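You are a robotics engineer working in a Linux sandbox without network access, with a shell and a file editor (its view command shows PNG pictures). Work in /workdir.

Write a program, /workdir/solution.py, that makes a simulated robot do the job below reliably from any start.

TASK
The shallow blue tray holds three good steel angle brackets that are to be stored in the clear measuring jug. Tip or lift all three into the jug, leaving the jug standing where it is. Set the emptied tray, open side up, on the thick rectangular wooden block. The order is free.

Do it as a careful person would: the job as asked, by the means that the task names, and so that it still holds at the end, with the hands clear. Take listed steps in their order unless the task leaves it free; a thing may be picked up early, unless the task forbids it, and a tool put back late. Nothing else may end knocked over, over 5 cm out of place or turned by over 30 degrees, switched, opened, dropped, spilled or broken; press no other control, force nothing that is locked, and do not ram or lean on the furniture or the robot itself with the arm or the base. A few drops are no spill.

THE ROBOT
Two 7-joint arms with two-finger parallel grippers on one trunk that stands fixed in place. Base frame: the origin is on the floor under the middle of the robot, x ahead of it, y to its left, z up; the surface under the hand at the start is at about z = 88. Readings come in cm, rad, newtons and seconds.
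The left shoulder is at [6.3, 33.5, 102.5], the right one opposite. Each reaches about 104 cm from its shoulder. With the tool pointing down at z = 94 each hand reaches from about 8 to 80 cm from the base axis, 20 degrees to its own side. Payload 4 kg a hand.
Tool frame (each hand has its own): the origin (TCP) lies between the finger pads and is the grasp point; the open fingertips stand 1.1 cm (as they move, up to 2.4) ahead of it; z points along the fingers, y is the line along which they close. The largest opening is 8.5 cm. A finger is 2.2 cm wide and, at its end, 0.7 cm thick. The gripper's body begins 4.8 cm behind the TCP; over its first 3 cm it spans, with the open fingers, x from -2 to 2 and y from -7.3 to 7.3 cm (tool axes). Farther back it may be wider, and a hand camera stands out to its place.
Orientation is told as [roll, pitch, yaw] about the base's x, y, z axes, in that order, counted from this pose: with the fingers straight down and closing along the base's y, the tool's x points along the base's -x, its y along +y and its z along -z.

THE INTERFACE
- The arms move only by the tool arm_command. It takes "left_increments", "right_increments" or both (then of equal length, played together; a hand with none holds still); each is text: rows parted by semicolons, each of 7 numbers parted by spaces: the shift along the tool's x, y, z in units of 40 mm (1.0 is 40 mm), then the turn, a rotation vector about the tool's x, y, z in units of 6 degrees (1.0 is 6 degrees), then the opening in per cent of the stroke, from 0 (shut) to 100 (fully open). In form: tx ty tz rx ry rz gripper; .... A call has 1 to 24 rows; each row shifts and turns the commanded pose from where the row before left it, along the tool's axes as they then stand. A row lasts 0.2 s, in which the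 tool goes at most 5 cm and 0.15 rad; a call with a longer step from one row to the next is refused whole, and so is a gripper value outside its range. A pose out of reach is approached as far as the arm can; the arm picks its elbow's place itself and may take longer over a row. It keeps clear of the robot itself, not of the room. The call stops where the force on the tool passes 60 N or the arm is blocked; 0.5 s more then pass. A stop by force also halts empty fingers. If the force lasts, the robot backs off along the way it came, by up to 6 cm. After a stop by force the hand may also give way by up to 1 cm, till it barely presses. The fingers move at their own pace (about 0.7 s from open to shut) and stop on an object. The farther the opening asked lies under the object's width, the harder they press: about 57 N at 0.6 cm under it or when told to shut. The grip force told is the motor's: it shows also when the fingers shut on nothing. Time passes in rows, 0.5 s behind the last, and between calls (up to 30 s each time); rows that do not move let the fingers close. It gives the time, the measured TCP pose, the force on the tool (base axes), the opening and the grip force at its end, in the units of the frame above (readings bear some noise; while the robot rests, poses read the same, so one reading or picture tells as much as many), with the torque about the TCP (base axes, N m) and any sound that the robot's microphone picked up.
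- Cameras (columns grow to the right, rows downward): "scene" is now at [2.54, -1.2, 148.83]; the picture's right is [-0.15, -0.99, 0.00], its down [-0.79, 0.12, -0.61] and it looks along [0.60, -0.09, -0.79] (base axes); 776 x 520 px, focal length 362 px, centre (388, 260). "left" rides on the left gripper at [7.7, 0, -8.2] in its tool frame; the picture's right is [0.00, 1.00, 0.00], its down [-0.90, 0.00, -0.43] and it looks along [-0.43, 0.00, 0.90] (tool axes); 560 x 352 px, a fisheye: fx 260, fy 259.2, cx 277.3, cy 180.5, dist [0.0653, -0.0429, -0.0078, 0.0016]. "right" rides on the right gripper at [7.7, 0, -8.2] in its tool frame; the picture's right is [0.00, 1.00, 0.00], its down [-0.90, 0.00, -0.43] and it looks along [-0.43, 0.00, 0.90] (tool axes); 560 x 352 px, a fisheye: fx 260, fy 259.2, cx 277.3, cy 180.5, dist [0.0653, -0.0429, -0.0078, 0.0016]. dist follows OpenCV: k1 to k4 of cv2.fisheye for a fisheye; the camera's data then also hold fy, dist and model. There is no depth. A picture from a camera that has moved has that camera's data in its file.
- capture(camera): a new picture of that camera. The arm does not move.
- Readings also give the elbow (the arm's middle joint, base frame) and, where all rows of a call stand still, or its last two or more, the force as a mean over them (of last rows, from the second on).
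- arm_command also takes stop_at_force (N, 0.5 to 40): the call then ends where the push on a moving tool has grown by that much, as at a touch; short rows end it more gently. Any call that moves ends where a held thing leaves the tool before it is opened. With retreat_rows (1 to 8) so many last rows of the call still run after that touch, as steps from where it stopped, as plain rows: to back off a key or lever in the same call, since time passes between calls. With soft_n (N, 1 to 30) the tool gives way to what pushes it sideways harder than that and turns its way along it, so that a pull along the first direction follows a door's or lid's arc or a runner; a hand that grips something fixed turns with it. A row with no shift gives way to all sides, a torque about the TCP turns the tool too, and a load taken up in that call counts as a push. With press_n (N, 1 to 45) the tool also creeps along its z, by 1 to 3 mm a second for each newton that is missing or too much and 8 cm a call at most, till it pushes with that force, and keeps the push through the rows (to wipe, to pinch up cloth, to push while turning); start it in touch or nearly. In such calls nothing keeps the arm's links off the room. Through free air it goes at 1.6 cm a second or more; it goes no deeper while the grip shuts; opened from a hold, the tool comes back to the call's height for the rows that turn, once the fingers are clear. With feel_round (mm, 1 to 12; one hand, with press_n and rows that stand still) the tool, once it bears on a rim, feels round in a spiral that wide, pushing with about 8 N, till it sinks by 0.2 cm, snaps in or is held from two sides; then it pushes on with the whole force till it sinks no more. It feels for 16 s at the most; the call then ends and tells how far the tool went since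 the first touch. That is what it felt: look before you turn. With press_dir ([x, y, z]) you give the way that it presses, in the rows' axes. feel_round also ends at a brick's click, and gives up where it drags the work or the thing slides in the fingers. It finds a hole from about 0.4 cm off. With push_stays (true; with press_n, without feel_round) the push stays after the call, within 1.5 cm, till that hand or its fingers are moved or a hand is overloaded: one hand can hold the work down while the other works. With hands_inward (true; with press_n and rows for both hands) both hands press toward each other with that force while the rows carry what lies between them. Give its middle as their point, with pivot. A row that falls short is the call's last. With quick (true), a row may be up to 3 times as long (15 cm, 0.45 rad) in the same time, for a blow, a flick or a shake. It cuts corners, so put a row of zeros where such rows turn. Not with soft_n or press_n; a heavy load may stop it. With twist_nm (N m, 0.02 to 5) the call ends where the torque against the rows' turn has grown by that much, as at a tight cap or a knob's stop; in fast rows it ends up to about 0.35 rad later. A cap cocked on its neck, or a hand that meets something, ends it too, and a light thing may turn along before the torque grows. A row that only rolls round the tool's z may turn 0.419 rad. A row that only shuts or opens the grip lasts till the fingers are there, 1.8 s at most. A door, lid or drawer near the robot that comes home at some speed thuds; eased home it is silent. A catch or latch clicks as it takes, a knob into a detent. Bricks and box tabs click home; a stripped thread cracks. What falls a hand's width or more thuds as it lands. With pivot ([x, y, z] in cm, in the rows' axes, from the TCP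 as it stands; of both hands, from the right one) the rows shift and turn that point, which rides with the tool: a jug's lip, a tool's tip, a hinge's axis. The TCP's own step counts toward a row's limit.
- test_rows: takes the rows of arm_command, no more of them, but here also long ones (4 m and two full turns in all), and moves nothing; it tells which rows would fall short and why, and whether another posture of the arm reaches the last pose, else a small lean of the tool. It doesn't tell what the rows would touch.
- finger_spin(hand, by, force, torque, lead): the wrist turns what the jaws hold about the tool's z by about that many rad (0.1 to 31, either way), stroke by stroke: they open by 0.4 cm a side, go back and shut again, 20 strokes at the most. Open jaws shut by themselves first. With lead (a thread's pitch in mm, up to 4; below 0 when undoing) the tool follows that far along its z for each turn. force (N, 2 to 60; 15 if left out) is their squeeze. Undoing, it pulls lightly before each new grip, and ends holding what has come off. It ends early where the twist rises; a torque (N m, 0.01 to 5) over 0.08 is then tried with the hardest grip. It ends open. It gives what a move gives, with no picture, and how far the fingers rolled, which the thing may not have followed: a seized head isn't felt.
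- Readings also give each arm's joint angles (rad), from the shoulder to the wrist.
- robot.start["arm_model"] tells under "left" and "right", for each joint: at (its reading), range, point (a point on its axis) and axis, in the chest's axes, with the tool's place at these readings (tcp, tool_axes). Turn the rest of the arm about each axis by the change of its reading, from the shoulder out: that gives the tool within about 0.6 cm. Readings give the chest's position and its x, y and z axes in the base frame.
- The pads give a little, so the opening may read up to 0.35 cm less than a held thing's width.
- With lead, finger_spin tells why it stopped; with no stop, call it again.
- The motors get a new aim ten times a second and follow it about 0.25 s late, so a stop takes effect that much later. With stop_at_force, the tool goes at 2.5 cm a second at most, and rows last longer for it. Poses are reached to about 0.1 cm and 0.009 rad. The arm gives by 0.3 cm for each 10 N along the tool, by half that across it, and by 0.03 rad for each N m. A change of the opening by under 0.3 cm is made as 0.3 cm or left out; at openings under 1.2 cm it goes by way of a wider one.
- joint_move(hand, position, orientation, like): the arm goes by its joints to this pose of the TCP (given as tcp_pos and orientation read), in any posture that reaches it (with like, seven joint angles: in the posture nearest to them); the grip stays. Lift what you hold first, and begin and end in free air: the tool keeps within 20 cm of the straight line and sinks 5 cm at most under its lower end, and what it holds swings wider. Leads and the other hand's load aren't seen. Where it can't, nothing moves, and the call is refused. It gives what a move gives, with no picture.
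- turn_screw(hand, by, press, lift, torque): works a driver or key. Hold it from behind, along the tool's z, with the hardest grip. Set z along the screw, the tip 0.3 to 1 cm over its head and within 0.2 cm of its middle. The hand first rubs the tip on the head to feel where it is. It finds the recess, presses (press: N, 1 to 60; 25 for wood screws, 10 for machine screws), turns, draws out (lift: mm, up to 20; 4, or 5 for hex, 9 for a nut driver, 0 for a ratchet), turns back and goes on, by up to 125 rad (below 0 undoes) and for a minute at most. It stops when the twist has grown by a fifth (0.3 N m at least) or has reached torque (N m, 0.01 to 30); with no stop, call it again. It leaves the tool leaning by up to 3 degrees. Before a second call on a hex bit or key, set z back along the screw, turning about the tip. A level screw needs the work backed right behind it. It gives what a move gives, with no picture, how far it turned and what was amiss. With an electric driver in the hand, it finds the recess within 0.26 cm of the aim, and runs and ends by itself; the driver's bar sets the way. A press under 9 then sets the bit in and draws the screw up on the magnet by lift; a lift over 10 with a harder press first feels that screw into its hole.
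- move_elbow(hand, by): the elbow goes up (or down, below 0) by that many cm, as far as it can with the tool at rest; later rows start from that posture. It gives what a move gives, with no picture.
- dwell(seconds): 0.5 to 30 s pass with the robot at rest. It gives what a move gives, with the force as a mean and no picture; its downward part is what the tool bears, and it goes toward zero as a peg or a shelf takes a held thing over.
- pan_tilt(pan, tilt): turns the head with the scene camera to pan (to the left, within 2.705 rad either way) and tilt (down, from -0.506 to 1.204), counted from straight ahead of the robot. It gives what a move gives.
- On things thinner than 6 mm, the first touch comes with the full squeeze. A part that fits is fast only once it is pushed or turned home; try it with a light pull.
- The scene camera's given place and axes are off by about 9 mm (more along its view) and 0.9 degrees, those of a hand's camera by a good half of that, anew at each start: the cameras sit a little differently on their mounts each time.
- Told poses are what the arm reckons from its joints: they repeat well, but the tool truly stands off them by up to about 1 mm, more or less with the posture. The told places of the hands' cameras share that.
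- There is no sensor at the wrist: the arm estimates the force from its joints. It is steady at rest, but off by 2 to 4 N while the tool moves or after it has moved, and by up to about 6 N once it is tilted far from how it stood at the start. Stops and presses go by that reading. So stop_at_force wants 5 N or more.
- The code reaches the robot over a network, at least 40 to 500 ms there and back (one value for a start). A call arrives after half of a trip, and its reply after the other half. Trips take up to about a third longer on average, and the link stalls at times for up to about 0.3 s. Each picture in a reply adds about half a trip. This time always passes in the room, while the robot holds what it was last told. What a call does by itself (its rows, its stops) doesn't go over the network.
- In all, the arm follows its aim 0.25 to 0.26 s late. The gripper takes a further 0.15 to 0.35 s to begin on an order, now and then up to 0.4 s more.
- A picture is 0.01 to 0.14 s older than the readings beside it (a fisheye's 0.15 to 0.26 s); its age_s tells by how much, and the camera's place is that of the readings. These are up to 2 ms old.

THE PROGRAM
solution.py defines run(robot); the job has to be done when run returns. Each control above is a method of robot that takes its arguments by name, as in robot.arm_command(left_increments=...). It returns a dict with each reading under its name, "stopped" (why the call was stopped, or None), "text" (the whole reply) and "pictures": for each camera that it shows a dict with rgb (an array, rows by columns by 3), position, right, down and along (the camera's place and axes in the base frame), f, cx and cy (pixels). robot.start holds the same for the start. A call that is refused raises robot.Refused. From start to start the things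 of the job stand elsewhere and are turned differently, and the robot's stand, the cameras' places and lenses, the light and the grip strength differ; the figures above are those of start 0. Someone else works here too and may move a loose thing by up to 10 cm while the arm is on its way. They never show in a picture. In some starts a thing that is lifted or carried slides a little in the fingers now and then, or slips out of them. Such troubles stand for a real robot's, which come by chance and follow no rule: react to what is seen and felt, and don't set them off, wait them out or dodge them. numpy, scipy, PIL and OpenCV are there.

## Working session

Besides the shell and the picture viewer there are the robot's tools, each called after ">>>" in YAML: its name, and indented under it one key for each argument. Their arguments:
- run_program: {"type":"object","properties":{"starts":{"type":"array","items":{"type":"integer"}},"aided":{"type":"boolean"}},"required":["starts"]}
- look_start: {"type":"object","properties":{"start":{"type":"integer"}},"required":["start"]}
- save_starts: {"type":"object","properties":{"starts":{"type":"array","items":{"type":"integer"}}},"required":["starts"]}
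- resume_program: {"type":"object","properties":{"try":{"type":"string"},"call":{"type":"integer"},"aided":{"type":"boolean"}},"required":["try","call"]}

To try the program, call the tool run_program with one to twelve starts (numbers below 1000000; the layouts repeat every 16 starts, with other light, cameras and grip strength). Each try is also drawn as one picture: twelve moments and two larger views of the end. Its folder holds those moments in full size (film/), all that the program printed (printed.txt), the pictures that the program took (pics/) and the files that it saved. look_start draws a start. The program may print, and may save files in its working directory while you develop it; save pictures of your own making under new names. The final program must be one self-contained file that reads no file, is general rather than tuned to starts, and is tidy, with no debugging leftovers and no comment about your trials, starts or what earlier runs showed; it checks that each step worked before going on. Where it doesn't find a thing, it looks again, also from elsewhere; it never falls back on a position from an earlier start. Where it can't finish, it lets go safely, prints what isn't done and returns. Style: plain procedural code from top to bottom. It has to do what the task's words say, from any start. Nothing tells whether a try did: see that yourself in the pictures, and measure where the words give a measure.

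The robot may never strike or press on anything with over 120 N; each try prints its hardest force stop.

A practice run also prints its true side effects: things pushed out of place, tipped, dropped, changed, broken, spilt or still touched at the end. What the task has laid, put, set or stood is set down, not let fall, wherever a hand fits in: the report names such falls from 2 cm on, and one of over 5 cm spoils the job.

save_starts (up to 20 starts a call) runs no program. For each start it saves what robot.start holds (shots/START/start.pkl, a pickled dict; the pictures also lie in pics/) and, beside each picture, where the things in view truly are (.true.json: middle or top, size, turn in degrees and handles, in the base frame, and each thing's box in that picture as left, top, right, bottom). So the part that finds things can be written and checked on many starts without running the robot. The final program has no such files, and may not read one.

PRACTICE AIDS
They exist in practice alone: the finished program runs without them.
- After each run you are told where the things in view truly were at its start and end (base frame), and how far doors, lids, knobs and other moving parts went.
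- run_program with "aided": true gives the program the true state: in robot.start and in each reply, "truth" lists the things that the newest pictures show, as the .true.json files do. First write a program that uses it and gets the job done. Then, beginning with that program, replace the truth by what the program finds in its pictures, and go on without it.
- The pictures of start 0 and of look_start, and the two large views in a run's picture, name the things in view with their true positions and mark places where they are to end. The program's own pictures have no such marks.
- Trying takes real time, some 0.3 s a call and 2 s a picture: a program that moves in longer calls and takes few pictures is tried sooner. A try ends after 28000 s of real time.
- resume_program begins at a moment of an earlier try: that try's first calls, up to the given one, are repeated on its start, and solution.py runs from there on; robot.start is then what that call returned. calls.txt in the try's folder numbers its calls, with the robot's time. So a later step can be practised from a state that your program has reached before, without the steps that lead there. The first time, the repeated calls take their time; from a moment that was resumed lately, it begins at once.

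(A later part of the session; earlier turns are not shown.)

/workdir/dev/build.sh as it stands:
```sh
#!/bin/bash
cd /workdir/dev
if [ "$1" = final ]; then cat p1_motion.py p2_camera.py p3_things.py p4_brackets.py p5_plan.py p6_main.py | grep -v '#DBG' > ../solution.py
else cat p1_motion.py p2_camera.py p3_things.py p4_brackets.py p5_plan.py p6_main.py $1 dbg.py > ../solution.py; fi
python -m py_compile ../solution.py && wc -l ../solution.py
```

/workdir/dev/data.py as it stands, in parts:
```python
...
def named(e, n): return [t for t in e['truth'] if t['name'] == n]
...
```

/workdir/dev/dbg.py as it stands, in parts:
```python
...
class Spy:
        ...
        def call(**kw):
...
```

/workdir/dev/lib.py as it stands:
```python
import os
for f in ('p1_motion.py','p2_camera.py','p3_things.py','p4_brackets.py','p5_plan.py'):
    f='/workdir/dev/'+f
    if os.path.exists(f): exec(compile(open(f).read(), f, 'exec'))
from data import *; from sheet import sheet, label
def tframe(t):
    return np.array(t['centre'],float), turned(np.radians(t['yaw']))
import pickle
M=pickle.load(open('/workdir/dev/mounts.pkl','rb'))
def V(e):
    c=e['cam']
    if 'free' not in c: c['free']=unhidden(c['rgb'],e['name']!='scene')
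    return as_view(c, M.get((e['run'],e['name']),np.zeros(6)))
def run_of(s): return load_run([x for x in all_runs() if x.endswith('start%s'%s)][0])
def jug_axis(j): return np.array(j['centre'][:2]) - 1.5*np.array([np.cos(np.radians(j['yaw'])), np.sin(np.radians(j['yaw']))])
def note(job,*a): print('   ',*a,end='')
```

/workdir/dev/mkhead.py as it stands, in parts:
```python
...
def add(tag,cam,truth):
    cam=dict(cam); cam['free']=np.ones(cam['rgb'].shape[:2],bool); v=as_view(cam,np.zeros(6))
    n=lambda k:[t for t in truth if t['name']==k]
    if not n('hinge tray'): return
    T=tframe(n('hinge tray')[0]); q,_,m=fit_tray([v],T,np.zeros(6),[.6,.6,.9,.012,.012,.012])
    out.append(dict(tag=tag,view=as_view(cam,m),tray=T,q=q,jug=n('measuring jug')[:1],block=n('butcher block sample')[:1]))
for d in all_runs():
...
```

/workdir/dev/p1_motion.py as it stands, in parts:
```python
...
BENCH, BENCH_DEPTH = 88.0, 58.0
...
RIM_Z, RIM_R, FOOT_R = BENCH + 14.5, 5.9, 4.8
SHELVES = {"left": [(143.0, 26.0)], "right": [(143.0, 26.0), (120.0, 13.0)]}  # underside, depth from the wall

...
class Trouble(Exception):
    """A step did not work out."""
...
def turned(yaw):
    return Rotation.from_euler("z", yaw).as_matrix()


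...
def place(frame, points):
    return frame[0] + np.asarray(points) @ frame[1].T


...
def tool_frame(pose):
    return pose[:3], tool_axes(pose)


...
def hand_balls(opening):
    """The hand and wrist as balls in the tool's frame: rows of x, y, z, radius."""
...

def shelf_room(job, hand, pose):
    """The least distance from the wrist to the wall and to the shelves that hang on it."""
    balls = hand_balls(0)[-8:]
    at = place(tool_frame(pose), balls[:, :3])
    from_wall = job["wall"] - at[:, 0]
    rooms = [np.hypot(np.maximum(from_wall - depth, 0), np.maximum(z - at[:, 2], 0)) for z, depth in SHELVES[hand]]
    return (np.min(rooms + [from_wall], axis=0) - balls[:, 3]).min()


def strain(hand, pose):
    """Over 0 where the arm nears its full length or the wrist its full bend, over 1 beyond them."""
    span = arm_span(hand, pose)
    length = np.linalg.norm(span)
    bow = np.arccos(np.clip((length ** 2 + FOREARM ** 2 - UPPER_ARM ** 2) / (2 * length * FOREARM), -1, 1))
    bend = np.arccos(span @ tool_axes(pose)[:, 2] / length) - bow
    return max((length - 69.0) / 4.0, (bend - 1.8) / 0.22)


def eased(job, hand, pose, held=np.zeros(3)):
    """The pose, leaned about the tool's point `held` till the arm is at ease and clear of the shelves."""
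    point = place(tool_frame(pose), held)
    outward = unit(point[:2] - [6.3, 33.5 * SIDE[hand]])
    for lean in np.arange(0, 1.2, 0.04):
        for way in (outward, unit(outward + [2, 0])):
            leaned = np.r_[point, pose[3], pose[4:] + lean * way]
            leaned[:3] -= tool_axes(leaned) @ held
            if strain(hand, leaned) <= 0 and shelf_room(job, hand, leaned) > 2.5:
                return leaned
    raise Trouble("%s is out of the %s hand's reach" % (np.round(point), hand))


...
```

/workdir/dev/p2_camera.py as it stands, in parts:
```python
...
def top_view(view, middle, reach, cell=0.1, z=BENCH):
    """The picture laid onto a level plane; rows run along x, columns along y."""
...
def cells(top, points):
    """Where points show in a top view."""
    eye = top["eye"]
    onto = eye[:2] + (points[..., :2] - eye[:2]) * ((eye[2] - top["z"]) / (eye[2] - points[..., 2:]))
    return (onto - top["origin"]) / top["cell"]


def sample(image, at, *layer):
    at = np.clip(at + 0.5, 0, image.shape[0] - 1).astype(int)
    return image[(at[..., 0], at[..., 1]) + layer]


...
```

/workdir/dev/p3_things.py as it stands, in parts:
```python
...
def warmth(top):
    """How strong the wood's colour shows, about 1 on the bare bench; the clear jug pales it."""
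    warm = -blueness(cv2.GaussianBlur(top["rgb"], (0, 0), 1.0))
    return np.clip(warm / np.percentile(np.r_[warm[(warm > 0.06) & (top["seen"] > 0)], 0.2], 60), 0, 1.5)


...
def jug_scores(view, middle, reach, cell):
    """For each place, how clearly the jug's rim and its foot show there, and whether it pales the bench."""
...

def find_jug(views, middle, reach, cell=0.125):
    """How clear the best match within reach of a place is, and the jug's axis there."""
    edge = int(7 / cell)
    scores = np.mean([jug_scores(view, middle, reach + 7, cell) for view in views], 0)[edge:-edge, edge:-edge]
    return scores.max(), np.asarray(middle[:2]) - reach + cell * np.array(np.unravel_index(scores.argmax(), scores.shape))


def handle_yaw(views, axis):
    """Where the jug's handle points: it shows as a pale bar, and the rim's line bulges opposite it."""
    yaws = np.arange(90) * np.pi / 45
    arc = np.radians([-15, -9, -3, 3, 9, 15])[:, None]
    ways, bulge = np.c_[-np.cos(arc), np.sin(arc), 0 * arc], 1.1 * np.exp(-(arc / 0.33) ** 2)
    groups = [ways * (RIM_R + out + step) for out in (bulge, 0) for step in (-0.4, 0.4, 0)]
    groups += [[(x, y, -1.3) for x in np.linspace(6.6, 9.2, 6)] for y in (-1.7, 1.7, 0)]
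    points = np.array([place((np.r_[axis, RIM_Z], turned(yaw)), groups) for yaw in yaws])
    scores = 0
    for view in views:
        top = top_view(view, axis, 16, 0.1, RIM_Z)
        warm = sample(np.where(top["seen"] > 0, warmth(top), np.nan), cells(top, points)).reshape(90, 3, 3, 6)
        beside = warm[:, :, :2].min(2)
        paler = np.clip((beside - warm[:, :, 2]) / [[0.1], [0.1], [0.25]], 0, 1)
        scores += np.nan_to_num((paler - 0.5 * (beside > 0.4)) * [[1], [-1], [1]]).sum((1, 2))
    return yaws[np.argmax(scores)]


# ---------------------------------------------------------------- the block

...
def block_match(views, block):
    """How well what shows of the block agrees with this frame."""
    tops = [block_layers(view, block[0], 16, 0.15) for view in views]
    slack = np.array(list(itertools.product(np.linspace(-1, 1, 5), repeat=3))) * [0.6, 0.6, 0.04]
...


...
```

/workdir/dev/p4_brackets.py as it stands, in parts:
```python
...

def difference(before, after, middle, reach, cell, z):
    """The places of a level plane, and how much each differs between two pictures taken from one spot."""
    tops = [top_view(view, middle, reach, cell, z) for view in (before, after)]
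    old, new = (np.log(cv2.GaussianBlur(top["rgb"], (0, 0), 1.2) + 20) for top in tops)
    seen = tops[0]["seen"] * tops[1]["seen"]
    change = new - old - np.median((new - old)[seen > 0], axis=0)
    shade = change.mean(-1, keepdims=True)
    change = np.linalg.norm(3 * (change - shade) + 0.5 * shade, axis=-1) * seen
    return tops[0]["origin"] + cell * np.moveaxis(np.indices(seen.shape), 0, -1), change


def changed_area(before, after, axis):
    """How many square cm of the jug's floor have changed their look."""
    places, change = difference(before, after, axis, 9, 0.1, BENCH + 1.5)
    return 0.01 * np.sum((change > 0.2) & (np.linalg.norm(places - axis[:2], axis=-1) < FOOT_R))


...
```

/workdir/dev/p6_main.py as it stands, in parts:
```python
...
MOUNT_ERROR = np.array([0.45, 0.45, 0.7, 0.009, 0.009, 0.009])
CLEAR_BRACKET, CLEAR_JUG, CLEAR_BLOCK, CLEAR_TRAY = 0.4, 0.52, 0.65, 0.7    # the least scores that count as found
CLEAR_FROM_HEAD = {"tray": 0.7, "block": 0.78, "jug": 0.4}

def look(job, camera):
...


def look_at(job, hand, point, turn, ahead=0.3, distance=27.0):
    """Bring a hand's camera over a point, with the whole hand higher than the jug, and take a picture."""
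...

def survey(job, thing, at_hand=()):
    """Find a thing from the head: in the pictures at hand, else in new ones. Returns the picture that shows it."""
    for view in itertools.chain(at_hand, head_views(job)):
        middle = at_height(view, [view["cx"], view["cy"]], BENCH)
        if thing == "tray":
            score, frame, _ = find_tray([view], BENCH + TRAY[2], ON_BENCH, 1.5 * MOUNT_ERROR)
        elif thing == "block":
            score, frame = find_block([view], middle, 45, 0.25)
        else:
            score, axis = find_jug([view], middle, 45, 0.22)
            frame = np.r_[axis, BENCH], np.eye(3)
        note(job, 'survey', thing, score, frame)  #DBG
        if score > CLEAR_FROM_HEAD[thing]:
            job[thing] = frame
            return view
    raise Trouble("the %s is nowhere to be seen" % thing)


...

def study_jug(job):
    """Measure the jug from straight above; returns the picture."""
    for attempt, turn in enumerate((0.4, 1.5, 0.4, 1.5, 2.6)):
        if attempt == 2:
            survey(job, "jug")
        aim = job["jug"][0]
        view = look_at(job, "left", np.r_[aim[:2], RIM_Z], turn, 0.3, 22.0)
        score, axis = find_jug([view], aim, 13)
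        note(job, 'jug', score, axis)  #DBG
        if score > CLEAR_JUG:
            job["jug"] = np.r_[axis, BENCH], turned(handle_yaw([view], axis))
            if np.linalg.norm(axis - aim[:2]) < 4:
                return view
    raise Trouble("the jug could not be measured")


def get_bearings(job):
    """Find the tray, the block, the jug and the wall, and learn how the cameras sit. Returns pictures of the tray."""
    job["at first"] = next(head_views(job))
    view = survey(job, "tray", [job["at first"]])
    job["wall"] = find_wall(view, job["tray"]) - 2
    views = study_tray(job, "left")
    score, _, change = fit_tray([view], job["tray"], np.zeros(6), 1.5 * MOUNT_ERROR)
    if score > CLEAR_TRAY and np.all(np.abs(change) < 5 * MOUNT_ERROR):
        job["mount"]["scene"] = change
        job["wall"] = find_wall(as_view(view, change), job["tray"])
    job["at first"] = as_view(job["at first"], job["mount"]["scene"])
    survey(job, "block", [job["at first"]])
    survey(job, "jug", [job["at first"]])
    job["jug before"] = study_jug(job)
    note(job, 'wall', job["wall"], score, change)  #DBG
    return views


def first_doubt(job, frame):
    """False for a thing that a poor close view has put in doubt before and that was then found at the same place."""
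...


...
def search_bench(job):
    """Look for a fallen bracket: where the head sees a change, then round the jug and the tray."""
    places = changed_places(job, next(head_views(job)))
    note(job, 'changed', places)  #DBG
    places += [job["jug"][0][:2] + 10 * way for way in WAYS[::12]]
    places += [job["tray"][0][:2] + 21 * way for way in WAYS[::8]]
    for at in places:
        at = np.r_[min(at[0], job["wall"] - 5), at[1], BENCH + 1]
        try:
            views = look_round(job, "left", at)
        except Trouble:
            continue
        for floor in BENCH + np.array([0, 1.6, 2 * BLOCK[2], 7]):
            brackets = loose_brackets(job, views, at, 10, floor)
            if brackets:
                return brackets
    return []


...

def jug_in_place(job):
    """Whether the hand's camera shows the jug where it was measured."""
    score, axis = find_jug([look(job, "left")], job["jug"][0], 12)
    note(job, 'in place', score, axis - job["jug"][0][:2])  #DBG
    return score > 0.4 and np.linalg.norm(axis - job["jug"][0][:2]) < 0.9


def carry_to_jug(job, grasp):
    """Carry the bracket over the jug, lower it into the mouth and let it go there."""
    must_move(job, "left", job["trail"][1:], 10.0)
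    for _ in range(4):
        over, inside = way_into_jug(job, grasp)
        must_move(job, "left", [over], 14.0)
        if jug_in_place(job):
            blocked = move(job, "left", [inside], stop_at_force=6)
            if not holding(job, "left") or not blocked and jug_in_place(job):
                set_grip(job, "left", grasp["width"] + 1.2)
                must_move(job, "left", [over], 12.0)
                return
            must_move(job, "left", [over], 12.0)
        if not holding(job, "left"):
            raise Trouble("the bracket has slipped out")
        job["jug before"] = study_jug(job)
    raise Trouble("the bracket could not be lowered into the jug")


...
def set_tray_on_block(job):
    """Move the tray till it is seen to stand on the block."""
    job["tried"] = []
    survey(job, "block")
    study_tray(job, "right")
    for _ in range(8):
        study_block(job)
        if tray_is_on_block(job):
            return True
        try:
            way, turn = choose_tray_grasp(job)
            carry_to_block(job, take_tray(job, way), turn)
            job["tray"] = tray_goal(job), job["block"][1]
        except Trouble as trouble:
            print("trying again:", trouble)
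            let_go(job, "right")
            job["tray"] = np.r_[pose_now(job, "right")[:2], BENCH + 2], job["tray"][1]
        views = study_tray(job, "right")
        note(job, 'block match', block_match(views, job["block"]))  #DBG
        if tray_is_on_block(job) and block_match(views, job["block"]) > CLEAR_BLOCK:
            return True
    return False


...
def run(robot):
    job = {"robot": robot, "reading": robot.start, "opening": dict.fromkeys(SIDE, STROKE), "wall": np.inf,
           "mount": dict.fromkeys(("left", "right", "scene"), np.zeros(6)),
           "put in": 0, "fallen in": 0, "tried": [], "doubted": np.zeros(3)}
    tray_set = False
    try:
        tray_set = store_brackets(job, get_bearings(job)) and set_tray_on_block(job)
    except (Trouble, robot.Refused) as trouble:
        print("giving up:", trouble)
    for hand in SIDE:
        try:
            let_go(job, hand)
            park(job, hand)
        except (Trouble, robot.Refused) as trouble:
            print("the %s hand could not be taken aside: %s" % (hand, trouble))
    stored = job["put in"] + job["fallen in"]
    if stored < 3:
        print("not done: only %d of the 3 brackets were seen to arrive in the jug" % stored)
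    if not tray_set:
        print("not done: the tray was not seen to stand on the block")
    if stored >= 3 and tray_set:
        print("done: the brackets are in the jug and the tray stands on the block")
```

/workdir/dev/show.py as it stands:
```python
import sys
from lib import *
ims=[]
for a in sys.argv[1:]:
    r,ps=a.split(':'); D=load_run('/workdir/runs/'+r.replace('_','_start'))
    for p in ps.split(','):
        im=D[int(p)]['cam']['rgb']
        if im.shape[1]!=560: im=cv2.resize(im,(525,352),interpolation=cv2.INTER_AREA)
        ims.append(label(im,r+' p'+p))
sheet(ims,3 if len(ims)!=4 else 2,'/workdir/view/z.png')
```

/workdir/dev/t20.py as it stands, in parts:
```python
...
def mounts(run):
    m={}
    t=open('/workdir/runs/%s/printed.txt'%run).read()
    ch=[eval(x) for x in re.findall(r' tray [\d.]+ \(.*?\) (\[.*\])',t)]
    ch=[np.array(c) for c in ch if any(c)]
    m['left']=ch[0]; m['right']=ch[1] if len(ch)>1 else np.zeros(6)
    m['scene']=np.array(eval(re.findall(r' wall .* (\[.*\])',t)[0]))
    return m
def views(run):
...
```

View /workdir/view/z.png

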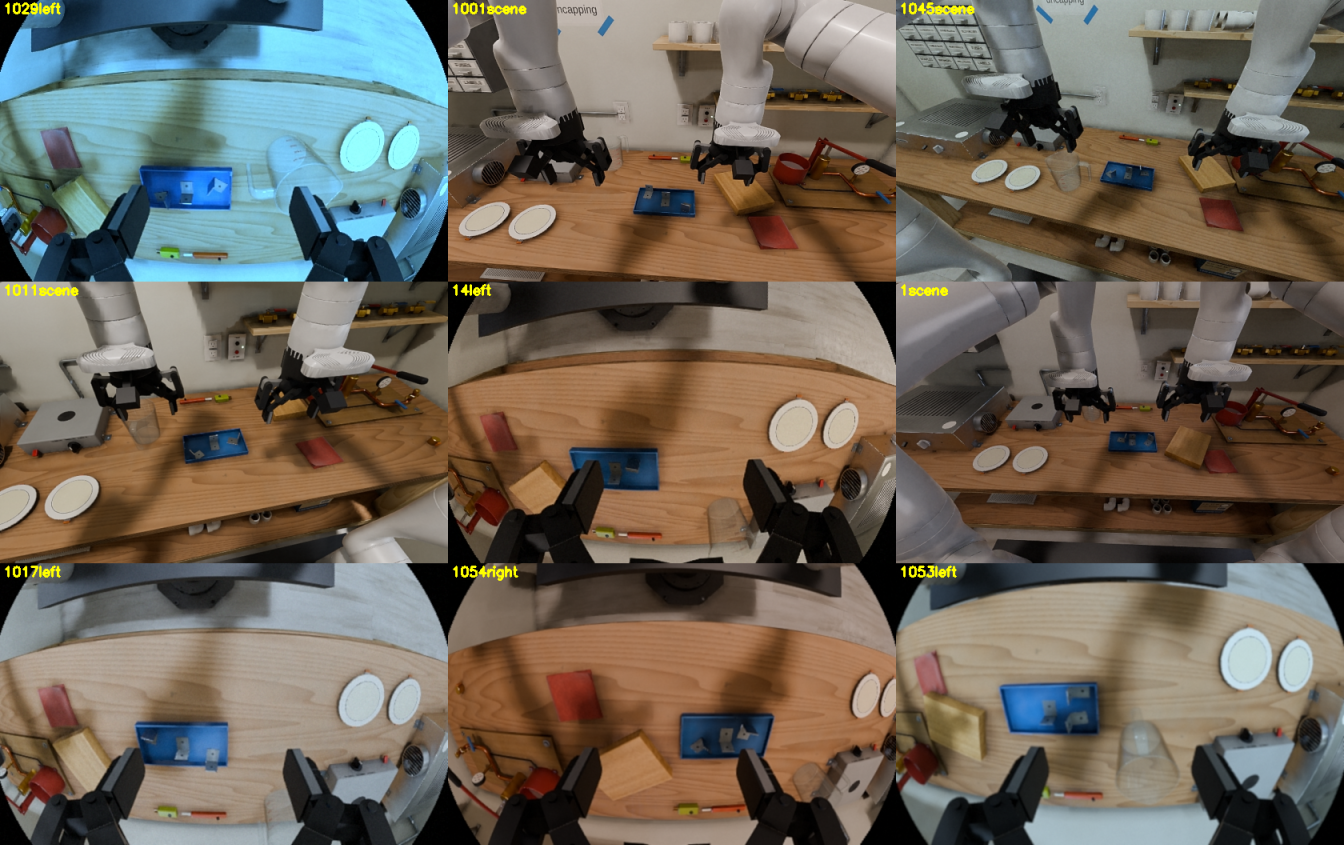

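```bash
cd /workdir/dev && cat > ed.py <<'E'
def sub(f,a,b):
    s=open('/workdir/dev/'+f).read(); assert s.count(a)==1,(f,a,s.count(a)); open('/workdir/dev/'+f,'w').write(s.replace(a,b))
def between(f,a,b,new):
    s=open('/workdir/dev/'+f).read(); i=s.index(a); j=s.index(b,i+1) if b else len(s); open('/workdir/dev/'+f,'w').write(s[:i]+new+s[j:])
E
python - <<'E'
from ed import *
sub('p1_motion.py','''SHELVES = {"left": [(143.0, 26.0)], "right": [(143.0, 26.0), (120.0, 13.0)]}  # underside, depth from the wall''',
'''SHELVES = [(143.0, 26.0, np.inf), (120.0, 13.0, 0.0)]   # underside, depth from the wall, left end''')
between('p1_motion.py','def shelf_room','def strain','''def shelf_room(job, pose):
    """The least distance from the wrist to the wall and to the shelves that hang on it."""
    balls = hand_balls(0)[-8:]
    x, y, z = place(tool_frame(pose), balls[:, :3]).T
    rooms = [np.linalg.norm(np.maximum([job["wall"] - depth - x, y - end, underside - z], 0), axis=0)
             for underside, depth, end in SHELVES]
    return (np.min(rooms + [job["wall"] - x], axis=0) - balls[:, 3]).min()


''')
sub('p1_motion.py','shelf_room(job, hand, leaned)','shelf_room(job, leaned)')
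sub('p5_plan.py','shelf_room(job, hand, pose)','shelf_room(job, pose)')
between('p3_things.py','def find_jug','def handle_yaw','''def find_jug(view, middle, reach, cell=0.125, allowed=lambda places: True):
    """How clear the best match within reach of a place is, and the jug's axis there."""
    edge = int(7 / cell)
    scores = jug_scores(view, middle, reach + 7, cell)[edge:-edge, edge:-edge]
    places = np.asarray(middle[:2]) - reach + cell * np.moveaxis(np.indices(scores.shape), 0, -1)
    scores *= allowed(places)
    return scores.max(), places.reshape(-1, 2)[scores.argmax()]


''')
between('p3_things.py','def handle_yaw','# ---------------------------------------------------------------- the block','''def handle_yaw(view, axis):
    """Where the jug's handle points: it shows as a pale bar, and the rim's line bulges opposite it."""
    yaws = np.arange(90) * np.pi / 45
    arc = np.radians([-15, -9, -3, 3, 9, 15])[:, None]
    ways, bulge = np.c_[-np.cos(arc), np.sin(arc), 0 * arc], 1.1 * np.exp(-(arc / 0.33) ** 2)
    groups = [ways * (RIM_R + out + step) for out in (bulge, 0) for step in (-0.4, 0.4, 0)]
    groups += [[(x, y, -1.3) for x in np.linspace(6.6, 9.2, 6)] for y in (-1.7, 1.7, 0)]
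    points = np.array([place((np.r_[axis, RIM_Z], turned(yaw)), groups) for yaw in yaws])
    top = top_view(view, axis, 16, 0.1, RIM_Z)
    warm = sample(np.where(top["seen"] > 0, warmth(top), np.nan), cells(top, points)).reshape(90, 3, 3, 6)
    beside = warm[:, :, :2].min(2)
    paler = np.clip((beside - warm[:, :, 2]) / [[0.1], [0.1], [0.25]], 0, 1)
    return yaws[np.nan_to_num((paler - 0.5 * (beside > 0.4)) * [[1], [-1], [1]]).sum((1, 2)).argmax()]


''')
between('p4_brackets.py','def difference','def changed_area','''def difference(before, after, middle, reach, cell, z, slack=0):
    """The places of a level plane, and how much each differs between two pictures, but for shifts of `slack` cells."""
    tops = [top_view(view, middle, reach, cell, z) for view in (before, after)]
    old, new = (np.log(cv2.GaussianBlur(top["rgb"], (0, 0), 1.2) + 20) for top in tops)
    seen = tops[0]["seen"] * tops[1]["seen"]
    new -= np.median((new - old)[seen > 0], axis=0)
    steps = range(-slack, slack + 1)
    change = np.array([new - np.roll(old, shift, (0, 1)) for shift in itertools.product(steps, steps)])
    shade = change.mean(-1, keepdims=True)
    change = np.linalg.norm(3 * (change - shade) + 0.5 * shade, axis=-1).min(0) * seen
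    return tops[0]["origin"] + cell * np.moveaxis(np.indices(seen.shape), 0, -1), change


''')
sub('p4_brackets.py','difference(before, after, axis, 9, 0.1, BENCH + 1.5)','difference(before, after, axis, 9, 0.1, BENCH + 1.5, 3)')
sub('p6_main.py','''            score, axis = find_jug([view], middle, 45, 0.22)
''','''            score, axis = find_jug(view, middle + [0, 15, 0], 45, 0.22, lambda places: jug_may_stand(job, places))
''')
sub('p6_main.py','def survey(','''def jug_may_stand(job, places):
    """Which places lie on the bench within the left hand's reach and have not been looked at in vain."""
    allowed = (np.abs(job["wall"] - BENCH_DEPTH / 2 - places[..., 0]) < BENCH_DEPTH / 2 - 3) & (places[..., 1] > -22)
    for place_seen in job["no jug"]:
        allowed &= np.linalg.norm(places - place_seen, axis=-1) > 8
    return allowed


def survey(''')
between('p6_main.py','def study_jug','def get_bearings','''def study_jug(job):
    """Measure the jug from above; returns the picture."""
    job["no jug"] = []
    for _ in range(5):
        for turn in (0.4, 0.4, 1.7):
            aim = job["jug"][0]
            view = look_at(job, "left", np.r_[aim[:2], RIM_Z], turn, 0.3, 22.0)
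            score, axis = find_jug(view, aim, 13)
            note(job, 'jug', score, axis)  #DBG
            if score > CLEAR_JUG:
                job["jug"] = np.r_[axis, BENCH], turned(handle_yaw(view, axis))
                if np.linalg.norm(axis - aim[:2]) < 4:
                    return view
        job["no jug"].append(aim[:2])
        survey(job, "jug")
    raise Trouble("the jug could not be measured")


''')
between('p6_main.py','def jug_in_place','def carry_to_jug','''def jug_in_place(job):
    """Whether the hand's camera shows the jug where it was measured."""
    score, axis = find_jug(look(job, "left"), job["jug"][0], 12)
    note(job, 'in place', score, axis - job["jug"][0][:2])  #DBG
    return np.linalg.norm(axis - job["jug"][0][:2]) < 0.9 or not first_doubt(job, job["jug"])


''')
sub('p6_main.py','"jug": 0.4}','"jug": 0.35}')
sub('p6_main.py','"block": 0.78','"block": 0.75')
sub('p6_main.py','"tried": [],','"tried": [], "no jug": [],')
sub('p6_main.py','block_match(views, job["block"]) > CLEAR_BLOCK','block_match(views, job["block"]) > 0.58')
sub('p6_main.py','0.4, 0.52, 0.65, 0.7','0.4, 0.5, 0.62, 0.7')
E
cat > t26.py <<'E'
from lib import *
from t20 import views
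import sys
for d in sorted(sum([glob.glob('/workdir/runs/%s_*'%r) for r in sys.argv[1:]],[])):
    run=os.path.basename(d); t=open(d+'/printed.txt').read(); import re
    ps=[int(x) for x in re.findall(r' p(\d+) jug [\d.]+ \[',t)]
    if 'wall' not in t: continue
    D,v=views(run); J=lambda p: jug_axis(named(D[p],'measuring jug')[0]) if named(D[p],'measuring jug') else None
    if J(ps[0]) is None: continue
    print(run,['%.1f'%changed_area(v(a),v(b),J(b)) for a,b in zip(ps,ps[1:])],'scores',['%.2f'%find_jug(v(p),J(p),13)[0] for p in ps],'in place',['%.2f/%.1f'%(s,np.linalg.norm(a-J(p))) for p in map(int,re.findall(r' p(\d+) in place',t)) for s,a in [find_jug(v(p),J(p),12)]])
E
python t26.py 008 009; ./build.sh
```

```text
008_start0 ['8.5', '14.6', '29.6'] scores ['1.29', '1.20', '1.13', '1.19'] in place ['0.97/0.1', '0.63/0.0', '0.98/0.2', '0.61/0.2', '0.95/0.0', '0.57/0.1']
008_start1 ['19.5', '7.8', '12.9'] scores ['0.89', '0.84', '0.86', '0.77'] in place ['0.85/0.5', '0.68/0.4', '0.81/0.2', '0.56/0.2', '1.06/0.2', '0.70/0.2']
009_start4 ['11.6', '11.8', '16.4'] scores ['0.68', '0.70', '0.66', '0.53'] in place ['0.96/0.1', '0.69/0.1', '0.84/0.2', '0.46/0.0', '0.64/0.1', '0.38/0.4']
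009_start6 ['12.8', '0.0', '0.0', '7.2', '13.9'] scores ['1.16', '1.16', '1.13', '1.13', '1.13', '1.02'] in place ['0.91/0.1', '0.62/0.3', '1.05/0.2', '0.60/0.2', '0.91/0.3', '0.79/0.3']
009_start7 ['16.9', '9.1', '0.0', '9.3'] scores ['0.58', '0.53', '0.48', '0.48', '0.44'] in place ['0.67/0.2', '0.47/0.2', '0.94/0.1', '0.87/0.3', '0.98/0.2', '0.86/0.3']
1295 ../solution.py
```

>>> run_program:
  starts: [1029,1053,8]
  aided: true

```text
start 1029: the program ran to its end; ended at 90 s after 40 calls; force stops 0; side effects: none; picture: runs/013_start1029/film.png
truly, at the start (base frame, cm): angle bracket middle [59.2, 4.3, 90.3], turned -79.0 degrees; measuring jug middle [46.7, 33.0, 95.2], turned -83.0 degrees; angle bracket middle [56.0, 11.0, 90.3], turned 180.0 degrees; angle bracket middle [55.0, 18.7, 90.3], turned 58.0 degrees; hinge tray middle [56.0, 11.0, 89.0], turned -90.0 degrees; butcher block sample middle [65.8, -21.6, 89.9], turned 26.0 degrees; red shop rag middle [46.0, -25.0, 88.3], its own corners [[51.5, -18.4, 88.1], [50.9, -18.3, 88.3], [50.9, -18.7, 88.4], [51.4, -19.0, 88.6]], 27% lying open
truly, at the end (base frame, cm): angle bracket middle [59.2, 4.3, 90.3], turned -79.0 degrees; measuring jug middle [46.7, 33.0, 95.2], turned -83.0 degrees; angle bracket middle [56.0, 11.0, 90.3], turned 180.0 degrees; angle bracket middle [55.0, 18.7, 90.3], turned 58.0 degrees; hinge tray middle [56.0, 11.0, 89.0], turned -90.0 degrees; butcher block sample middle [65.8, -21.6, 89.9], turned 26.0 degrees; test pump lever middle [60.5, -52.0, 111.3], turned to -0.0 degrees (shut 0.0, open 32.0); spare wafer downlight middle [44.0, 55.0, 88.8], turned 180.0 degrees; test cap release tab middle [40.3, -69.0, 89.4], turned to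 -0.0 degrees (shut 0.0, open 14.0); push-fit test cap middle [42.0, -69.0, 89.4], turned 180.0 degrees; spare wafer downlight middle [44.0, 72.0, 88.8], turned 180.0 degrees; test pump bleed valve middle [59.9, -68.0, 93.4], turned to 0.0 degrees (shut 0.0, open 90.0); light colour dial middle [63.0, 59.0, 91.0], turned to 0.0 degrees (shut 0.0, open 120.0); test pump piston middle [74.0, -52.0, 102.5], slid to 0.0 (shut 0.0, open 3.0); test stub union wing nut middle [62.0, -74.0, 95.4], turned to 90.0 degrees (shut 0.0, open 90.0)
truly, parts that move: light colour dial turns from 0 (shut) to 120 (open) degrees: 0 at the start, 0 to 0 on the way, 0 at the end; test pump lever turns from 0 (shut) to 32 (open) degrees: -0 at the start, -0 to -0 on the way, -0 at the end; test cap release tab turns from 0 (shut) to 14 (open) degrees: -0 at the start, -0 to -0 on the way, -0 at the end; test pump bleed valve turns from 0 (shut) to 90 (open) degrees: 0 at the start, 0 to 0 on the way, 0 at the end; test pump piston slides from 0 (shut) to 30 (open) mm: 0 at the start, 0 to 0 on the way, 0 at the end; test stub union wing nut turns from 0 (shut) to 90 (open) degrees: 90 at the start, 90 to 90 on the way, 90 at the end; ground fault reset button slides from 0 (shut) to 4 (open) mm: -0 at the start, -0 to -0 on the way, -0 at the end; ground fault test button slides from 0 (shut) to 4 (open) mm: -0 at the start, -0 to -0 on the way, -0 at the end
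  10 c4 p3 survey tray 1.00 ([56.62, 10.02, 89.0] y89 t0)
  22 c10 p6 tray 0 None [0.0, 0.0, 0.0, 0.0, 0.0, 0.0]
  30 c13 p7 survey tray 1.00 ([56.56, 9.87, 89.0] y89 t0)
  42 c19 p10 tray 0 None [0.0, 0.0, 0.0, 0.0, 0.0, 0.0]
  49 c22 p11 survey tray 1.00 ([56.61, 9.94, 89.0] y89 t0)
  63 c28 p14 tray 0 None [0.0, 0.0, 0.0, 0.0, 0.0, 0.0]
  70 c31 p15 survey tray 1.00 ([56.61, 9.94, 89.0] y89 t0)
  82 c37 p18 tray 0 None [0.0, 0.0, 0.0, 0.0, 0.0, 0.0]
  89 c40 p19 survey tray 1.00 ([56.62, 9.99, 89.0] y89 t0)
giving up: the tray could not be measured
not done: only 0 of the 3 brackets were seen to arrive in the jug
not done: the tray was not seen to stand on the block
#end 89.0 40 calls

start 1053: the program ran to its end; ended at 334 s after 178 calls; force stops 0; side effects: none; picture: runs/013_start1053/film.png
truly, at the start (base frame, cm): angle bracket middle [41.9, 8.3, 90.3], turned 90.0 degrees; measuring jug middle [52.7, 21.4, 95.2], turned -169.0 degrees; angle bracket middle [46.0, 1.0, 90.3], turned 180.0 degrees; angle bracket middle [48.5, 7.5, 90.3], turned 97.0 degrees; hinge tray middle [46.0, 1.0, 89.0], turned -90.0 degrees; butcher block sample middle [50.4, -28.3, 90.1], turned -108.0 degrees; red shop rag middle [36.0, -35.0, 88.3], its own corners [[41.4, -28.6, 88.1], [40.9, -28.5, 88.3], [40.9, -28.9, 88.5], [41.4, -29.5, 88.7]], 27% lying open; red ball valve middle [75.9, -24.0, 123.5], turned -96.0 degrees; spare wafer downlight middle [34.0, 45.0, 88.8], turned 180.0 degrees
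truly, at the end (base frame, cm): angle bracket middle [55.7, 21.0, 89.8], turned -23.0 degrees; measuring jug middle [52.7, 21.4, 95.2], turned -169.0 degrees; angle bracket middle [57.2, 20.4, 89.9], turned -60.0 degrees; angle bracket middle [52.9, 21.2, 90.4], turned 75.0 degrees; hinge tray middle [50.4, -28.2, 93.0], turned -109.0 degrees; butcher block sample middle [50.4, -28.2, 90.1], turned -108.0 degrees; test pump lever middle [50.4, -62.0, 111.3], turned to -0.0 degrees (shut 0.0, open 32.0); spare wafer downlight middle [34.0, 45.0, 88.8], turned 180.0 degrees; spare wafer downlight middle [34.0, 62.0, 88.8], turned 180.0 degrees; light colour dial middle [52.9, 49.0, 91.0], turned to 0.0 degrees (shut 0.0, open 120.0); test pump piston middle [64.0, -62.0, 102.5], slid to 0.0 (shut 0.0, open 3.0); downlight test switch middle [52.7, 61.0, 90.6], turned to -0.0 degrees (shut 0.0, open 48.0); red shop rag middle [36.0, -35.0, 88.3], its own corners [[41.4, -28.6, 88.1], [40.9, -28.5, 88.3], [40.9, -28.9, 88.6], [41.4, -29.5, 88.7]], 27% lying open; range hood fan rotor middle [52.0, 73.6, 94.5], turned to -0.0 degrees (shut 0.0, open 360.0); yellow ball valve lever middle [75.6, -52.5, 126.2], turned to -0.0 degrees (shut 90.0, open 0.0); yellow ball valve middle [75.9, -49.0, 123.5], turned -94.0 degrees
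truly, parts that move: light colour dial turns from 0 (shut) to 120 (open) degrees: 0 at the start, 0 to 0 on the way, 0 at the end; downlight test switch turns from 0 (shut) to 48 (open) degrees: -0 at the start, -0 to -0 on the way, -0 at the end; range hood fan rotor turns from 0 (shut) to 360 (open) degrees: -0 at the start, -0 to -0 on the way, -0 at the end; test pump lever turns from 0 (shut) to 32 (open) degrees: -0 at the start, -0 to -0 on the way, -0 at the end; test pump piston slides from 0 (shut) to 30 (open) mm: 0 at the start, 0 to 0 on the way, 0 at the end; yellow ball valve lever turns from 90 (shut) to 0 (open) degrees: -0 at the start, -0 to -0 on the way, -0 at the end; spare red ball valve lever turns from 90 (shut) to 0 (open) degrees: 0 at the start, 0 to 0 on the way, 0 at the end; test pump bleed valve turns from 0 (shut) to 90 (open) degrees: 0 at the start, 0 to 0 on the way, 0 at the end
0, 0.0, 0.0, 0.0, 0.0]
  286 c156 p57 tray 1.00 ([48.05, -3.62, 88.95] y85 t1) [0.0, 0.0, 0.0, 0.0, 0.0, 0.0]
  286 c156 p57 block match 0.85
  291 c158 p58 block 0.96 ([50.25, -28.16, 89.9] y71 t0)
  303 c162 p59 tray still 1.00 ([-0.16, 0.18, 0.11] y-0 t1)
  #moved hinge tray [47.9, -3.7, 89.0] -95.0 -> [50.2, -28.2, 93.6] -109.0 3 at 313.7 
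  314 c167 p60 in hand 1.00 ([-0.08, 0.16, -0.9] y-0 t7)
  314 c167 p60 block match 0.77
  #call 169 316.3 ["stopped in row 1 (right hand): the force on the tool changed by as much as was asked; the commanded pose now lies on the row's line, as far along as t"] [36.04, 52.02, 122.73] [44.56, -26.21, 95.95]
  316 c169 p60 set down [-0.001, -0.018, 2.212]
  #moved hinge tray [50.2, -28.2, 93.6] -109.0 -> [50.4, -28.2, 93.0] -109.0 1 at 324.0 
  330 c177 p63 tray 1.00 ([50.45, -28.16, 92.85] y71 t2) [0.0, 0.0, 0.0, 0.0, 0.0, 0.0]
  330 c177 p63 block match 0.84
done: the brackets are in the jug and the tray stands on the block
#end 333.8 178 calls

start 8: the program ran to its end; ended at 371 s after 171 calls; force stops 0; side effects: none; picture: runs/013_start8/film.png
truly, at the start (base frame, cm): angle bracket middle [53.0, -9.5, 90.3], turned 134.0 degrees; measuring jug middle [68.3, 20.1, 95.2], turned 12.0 degrees; angle bracket middle [51.0, -4.0, 90.3], turned 180.0 degrees; angle bracket middle [47.5, 4.6, 90.3], turned -91.0 degrees; hinge tray middle [51.0, -4.0, 89.0], turned -90.0 degrees; butcher block sample middle [59.6, -30.8, 89.9], turned -85.0 degrees; red shop rag middle [41.0, -40.0, 88.3], its own corners [[46.5, -33.4, 88.1], [45.9, -33.3, 88.3], [45.9, -33.7, 88.4], [46.4, -34.0, 88.6]], 27% lying open; spare wafer downlight middle [39.0, 40.0, 88.8], turned 180.0 degrees; drain pipe coupling middle [67.3, -20.6, 147.5], turned -103.0 degrees; drain pipe coupling middle [67.3, -13.9, 147.5], turned -112.0 degrees; drain pipe coupling middle [67.2, -6.9, 147.5], turned -102.0 degrees
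truly, at the end (base frame, cm): angle bracket middle [66.0, 18.9, 90.1], turned 98.0 degrees; measuring jug middle [68.5, 19.8, 95.2], turned 13.0 degrees; angle bracket middle [64.9, 20.9, 90.4], turned -114.0 degrees; angle bracket middle [66.6, 21.4, 90.8], turned 122.0 degrees; hinge tray middle [59.4, -31.0, 92.8], turned -86.0 degrees; butcher block sample middle [59.6, -30.8, 89.9], turned -85.0 degrees; test pump lever middle [55.4, -67.0, 111.3], turned to -0.0 degrees (shut 0.0, open 32.0); spare wafer downlight middle [39.0, 57.0, 88.8], turned 180.0 degrees; spare wafer downlight middle [39.0, 40.0, 88.8], turned 180.0 degrees; red shop rag middle [41.0, -40.0, 88.3], its own corners [[46.5, -33.4, 88.1], [45.9, -33.3, 88.3], [45.9, -33.7, 88.4], [46.4, -34.0, 88.6]], 27% lying open; range hood fan rotor middle [57.0, 68.6, 94.5], turned to -0.0 degrees (shut 0.0, open 360.0); downlight test switch middle [57.7, 56.0, 90.6], turned to -0.0 degrees (shut 0.0, open 48.0); light colour dial middle [57.9, 44.0, 91.0], turned to 0.0 degrees (shut 0.0, open 120.0); test pump piston middle [69.0, -67.0, 102.5], slid to 0.0 (shut 0.0, open 3.0); range hood fan dial middle [42.0, 86.0, 94.5], turned to 0.0 degrees (shut 0.0, open 120.0); yellow ball valve middle [80.9, -54.0, 123.5], turned -94.0 degrees
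truly, parts that move: range hood fan rotor turns from 0 (shut) to 360 (open) degrees: -0 at the start, -0 to -0 on the way, -0 at the end; downlight test switch turns from 0 (shut) to 48 (open) degrees: -0 at the start, -0 to -0 on the way, -0 at the end; light colour dial turns from 0 (shut) to 120 (open) degrees: 0 at the start, 0 to 0 on the way, 0 at the end; range hood fan dial turns from 0 (shut) to 120 (open) degrees: 0 at the start, 0 to 0 on the way, 0 at the end; test pump lever turns from 0 (shut) to 32 (open) degrees: -0 at the start, -0 to -0 on the way, -0 at the end; test pump piston slides from 0 (shut) to 30 (open) mm: 0 at the start, 0 to 0 on the way, 0 at the end; ground fault reset button slides from 0 (shut) to 4 (open) mm: -0 at the start, -0 to -0 on the way, -0 at the end; ground fault test button slides from 0 (shut) to 4 (open) mm: -0 at the start, -0 to -0 on the way, -0 at the end
 [0.0, 0.0, 0.0, 0.0, 0.0, 0.0]
  323 c150 p54 tray 1.00 ([52.04, -7.12, 88.99] y89 t0) [0.0, 0.0, 0.0, 0.0, 0.0, 0.0]
  323 c150 p54 block match 0.90
  329 c152 p55 block 0.96 ([59.55, -30.77, 89.9] y95 t0)
  334 c155 p56 tray still 1.00 ([0.05, -0.08, 0.06] y0 t0)
  #moved hinge tray [52.0, -7.2, 89.0] -91.0 -> [59.6, -30.8, 94.7] -85.0 1 at 346.6 
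  347 c160 p57 in hand 1.00 ([0.1, -0.15, -0.08] y0 t1)
  347 c160 p57 block match 0.46
  #call 162 350.3 ["stopped in row 1 (right hand): the force on the tool changed by as much as was asked; the commanded pose now lies on the row's line, as far along as t"] [36.0, 52.1, 122.87] [65.21, -30.41, 94.78]
  350 c162 p57 set down [0.007, 0.029, 1.038]
  #moved hinge tray [59.6, -30.8, 94.7] -85.0 -> [59.4, -31.0, 92.8] -86.0 0 at 357.2 
  364 c170 p60 tray 0.94 ([59.42, -30.89, 92.76] y94 t0) [0.0, 0.0, 0.0, 0.0, 0.0, 0.0]
  364 c170 p60 block match 0.81
done: the brackets are in the jug and the tray stands on the block
#end 371.2 171 calls
```

```bash
cd /workdir; cat > dev/log.sh <<'E'
#!/bin/bash
# log.sh run [grep pattern]
grep -v '#call.*stopped in row 1 .*changed by as much\|^ *$' /workdir/runs/$1/printed.txt | sed 's/\[0.0, 0.0, 0.0, 0.0, 0.0, 0.0\]//; s/; the commanded pose is now the measured one//' | grep -E "${2:-.}" | cut -c1-${3:-170}
E
chmod +x dev/log.sh; for s in 1053 8; do echo == $s; dev/log.sh 013_start$s | grep -v 'in place\| still \| tray [01]'; done; cd dev; python show.py 013_1029:4,5,6 013_8:39,57,56
```

```text
== 1053
  20 c10 p6 survey block 0.96 ([50.92, -28.67, 89.9] y72 t0)
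  20 c10 p6 survey jug 0.78 ([54.13, 21.79, 88.0] y0 t0)
  26 c12 p7 jug 0.99 [54.001, 21.666]
  26 c12 p7 wall 81.46 1.00 [-0.095, 0.3, 0.014, 0.009, -0.007, -0.003]
  26 c12 p7 brackets [[0.67 ([46.19, 0.89, 90.18] y180 t3)] [0.59 ([42.04, 8.16, 90.12] y90 t0)] [0.54 ([48.69, 7.41, 90.12] y98 t0)] [0.11 ([42.15, 9.01, 88.27] y-91 t13
  40 c17 p8 grip 0.24 2.92 2.20 [48.087, 0.888, 92.284, 1.57, 0.0, 0.0]
  #call 24 51.0 ['heard: thud'] [55.23, 22.13, 103.05] [35.94, -51.99, 123.01]
  57 c27 p11 jug 0.82 [54.001, 21.541]
  57 c27 p11 jug change 16.91
  65 c33 p14 brackets [[0.61 ([41.92, 8.13, 90.12] y90 t0)] [0.58 ([48.54, 7.36, 90.12] y98 t0)] [0.18 ([49.86, 9.29, 89.57] y-89 t92)] [0.15 ([42.78, 9.97, 88.5] y-110 t
  82 c39 p15 grip 0.24 3.04 2.20 [48.79, 5.499, 92.325, 0.131, 0.0, 0.0]
  95 c49 p18 jug 0.78 [54.001, 21.416]
  95 c49 p18 jug change 14.30
  104 c55 p21 brackets [[0.61 ([41.88, 8.21, 90.11] y92 t2)] [0.19 ([42.76, 9.92, 88.53] y-106 t143)] [0.06 ([41.89, 9.12, 88.29] y-97 t136)] [0.00 ([42.76, 9.92, 88.53] 
  118 c61 p22 grip 0.24 2.52 2.20 [42.333, 6.331, 92.962, 0.039, -0.15, 0.0]
  132 c71 p25 jug 0.81 [54.126, 21.541]
  132 c71 p25 jug change 10.90
  142 c77 p28 brackets []
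  149 c80 p29 survey block 0.96 ([50.91, -28.67, 89.9] y72 t0)
  166 c88 p33 block 0.95 ([50.21, -28.29, 89.9] y71 t0)
  #call 94 178.5 ['stopped in row 13 (right hand): the held thing left the tool'] [36.03, 52.02, 122.73] [52.79, -6.57, 96.79]
trying again: right hand: stopped in row 13 (right hand): the held thing left the tool
  #moved hinge tray [45.9, 1.0, 89.0] -90.0 -> [47.9, -3.6, 89.0] -95.0 0 at 184.2 
  198 c108 p40 block match 0.85
  203 c110 p41 block 0.96 ([50.23, -28.21, 89.9] y71 t0)
  #moved hinge tray [47.9, -3.6, 89.0] -95.0 -> [50.2, -28.4, 94.5] -108.0 1 at 219.8 
  220 c118 p43 in hand 1.00 ([0.08, -0.18, -0.27] y-0 t1)
  220 c118 p43 block match 0.46
trying again: the block is no longer where it was seen
  #call 120 228.6 ["stopped in row 2 (right hand): the force on the tool changed by as much as was asked; the commanded pose now lies on the row's line, as far along as t
  #moved hinge tray [50.2, -28.4, 94.5] -108.0 -> [48.0, -3.6, 89.0] -95.0 0 at 234.7 
  250 c134 p49 block match 0.86
  255 c136 p50 block 0.96 ([50.24, -28.19, 89.9] y72 t0)
  #call 142 266.8 ['stopped in row 5 (right hand): the held thing left the tool'] [36.05, 52.02, 122.72] [42.21, -3.02, 96.44]
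trying again: right hand: stopped in row 5 (right hand): the held thing left the tool
  286 c156 p57 block match 0.85
  291 c158 p58 block 0.96 ([50.25, -28.16, 89.9] y71 t0)
  #moved hinge tray [47.9, -3.7, 89.0] -95.0 -> [50.2, -28.2, 93.6] -109.0 3 at 313.7 
  314 c167 p60 in hand 1.00 ([-0.08, 0.16, -0.9] y-0 t7)
  314 c167 p60 block match 0.77
  316 c169 p60 set down [-0.001, -0.018, 2.212]
  #moved hinge tray [50.2, -28.2, 93.6] -109.0 -> [50.4, -28.2, 93.0] -109.0 1 at 324.0 
  330 c177 p63 block match 0.84
done: the brackets are in the jug and the tray stands on the block
#end 333.8 178 calls
== 8
  23 c10 p6 survey block 0.95 ([59.71, -30.82, 89.9] y94 t0)
  23 c10 p6 survey jug 0.61 ([66.23, 19.84, 88.0] y0 t0)
  30 c12 p7 jug 0.80 [66.98, 19.837]
  30 c12 p7 wall 86.29 1.00 [0.053, 0.004, 1.295, 0.001, -0.002, -0.005]
  30 c12 p7 brackets [[0.89 ([47.49, 4.58, 90.2] y-90 t1)] [0.79 ([52.99, -9.62, 90.05] y136 t3)] [0.70 ([51.01, -4.0, 90.29] y-179 t4)] [0.10 ([47.23, 5.06, 89.78] y-2 t
  47 c17 p8 grip 0.24 2.88 2.20 [53.012, -3.715, 92.345, 1.597, -0.057, -0.139]
  #call 24 59.9 ['heard: thud'] [68.18, 19.1, 101.7] [35.98, -52.02, 123.02]
  66 c27 p11 jug 0.89 [67.105, 19.587]
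  66 c27 p11 jug change 4.79
  76 c33 p14 brackets [[0.87 ([47.52, 4.61, 90.14] y-91 t2)] [0.76 ([52.99, -9.54, 90.15] y134 t1)] [0.20 ([54.96, -13.24, 88.23] y73 t153)] [0.06 ([47.37, 4.11, 90.18] y
  94 c39 p15 grip 0.24 2.73 2.20 [47.552, 6.495, 92.277, -0.018, 0.0, 0.0]
  #call 40 95.8 ['stopped in row 6 (left hand): the held thing left the tool'] [47.56, 6.56, 102.56] [35.99, -52.02, 123.02]
trying again: left hand: stopped in row 6 (left hand): the held thing left the tool
  102 c44 p16 jug 0.82 [67.105, 19.587]
  102 c44 p16 jug change 0.00
  114 c50 p19 brackets [[0.79 ([52.79, -9.66, 90.21] y133 t2)] [0.61 ([47.92, 3.21, 88.38] y-94 t134)] [0.22 ([47.1, 3.93, 88.4] y-118 t111)] [0.07 ([47.13, 2.09, 88.51] 
  130 c55 p20 grip 0.24 2.70 2.20 [54.06, -11.044, 93.076, 0.749, 0.0, 0.0]
  #call 62 143.5 ['heard: thud'] [68.14, 18.98, 102.46] [35.98, -52.02, 123.02]
  148 c65 p23 jug 0.85 [67.105, 19.587]
  148 c65 p23 jug change 6.84
  158 c71 p26 brackets [[0.62 ([47.88, 3.19, 88.43] y87 t135)] [0.23 ([47.06, 4.64, 88.61] y7 t158)] [0.20 ([47.61, 1.1, 90.03] y-7 t75)] [0.02 ([46.9, 2.13, 88.68] y-4 t
  172 c76 p27 grip 3.12 1.14 4.80 [48.275, 3.176, 92.312, 1.509, -0.15, 0.0]
  191 c86 p30 jug 0.84 [67.23, 19.587]
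  191 c86 p30 jug change 12.16
  201 c92 p33 brackets []
  209 c95 p34 survey block 0.95 ([59.73, -30.77, 89.9] y95 t0)
  227 c103 p38 block 0.95 ([59.59, -30.81, 89.9] y95 t0)
  #moved hinge tray [50.9, -4.1, 89.0] -91.0 -> [59.6, -30.9, 94.8] -85.0 0 at 246.1 
  246 c111 p40 in hand 1.00 ([0.1, -0.09, -0.03] y0 t1)
  246 c111 p40 block match 0.46
trying again: the block is no longer where it was seen
  #call 114 256.6 ["stopped in row 2 (right hand): the force on the tool changed by as much as was asked; the commanded pose now lies on the row's line, as far along as t
  #moved hinge tray [59.6, -30.9, 94.8] -85.0 -> [50.9, -4.1, 89.0] -91.0 0 at 263.6 
  280 c128 p46 block match 0.91
  286 c130 p47 block 0.96 ([59.55, -30.76, 89.9] y95 t0)
  #call 136 300.0 ['stopped in row 12 (right hand): the held thing left the tool'] [36.0, 52.1, 122.87] [46.84, -9.24, 96.78]
trying again: right hand: stopped in row 12 (right hand): the held thing left the tool
  #moved hinge tray [50.9, -4.1, 89.0] -91.0 -> [52.0, -7.2, 89.0] -91.0 0 at 306.6 
  323 c150 p54 block match 0.90
  329 c152 p55 block 0.96 ([59.55, -30.77, 89.9] y95 t0)
  #moved hinge tray [52.0, -7.2, 89.0] -91.0 -> [59.6, -30.8, 94.7] -85.0 1 at 346.6 
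  347 c160 p57 in hand 1.00 ([0.1, -0.15, -0.08] y0 t1)
  347 c160 p57 block match 0.46
  350 c162 p57 set down [0.007, 0.029, 1.038]
  #moved hinge tray [59.6, -30.8, 94.7] -85.0 -> [59.4, -31.0, 92.8] -86.0 0 at 357.2 
  364 c170 p60 block match 0.81
done: the brackets are in the jug and the tray stands on the block
#end 371.2 171 calls
```

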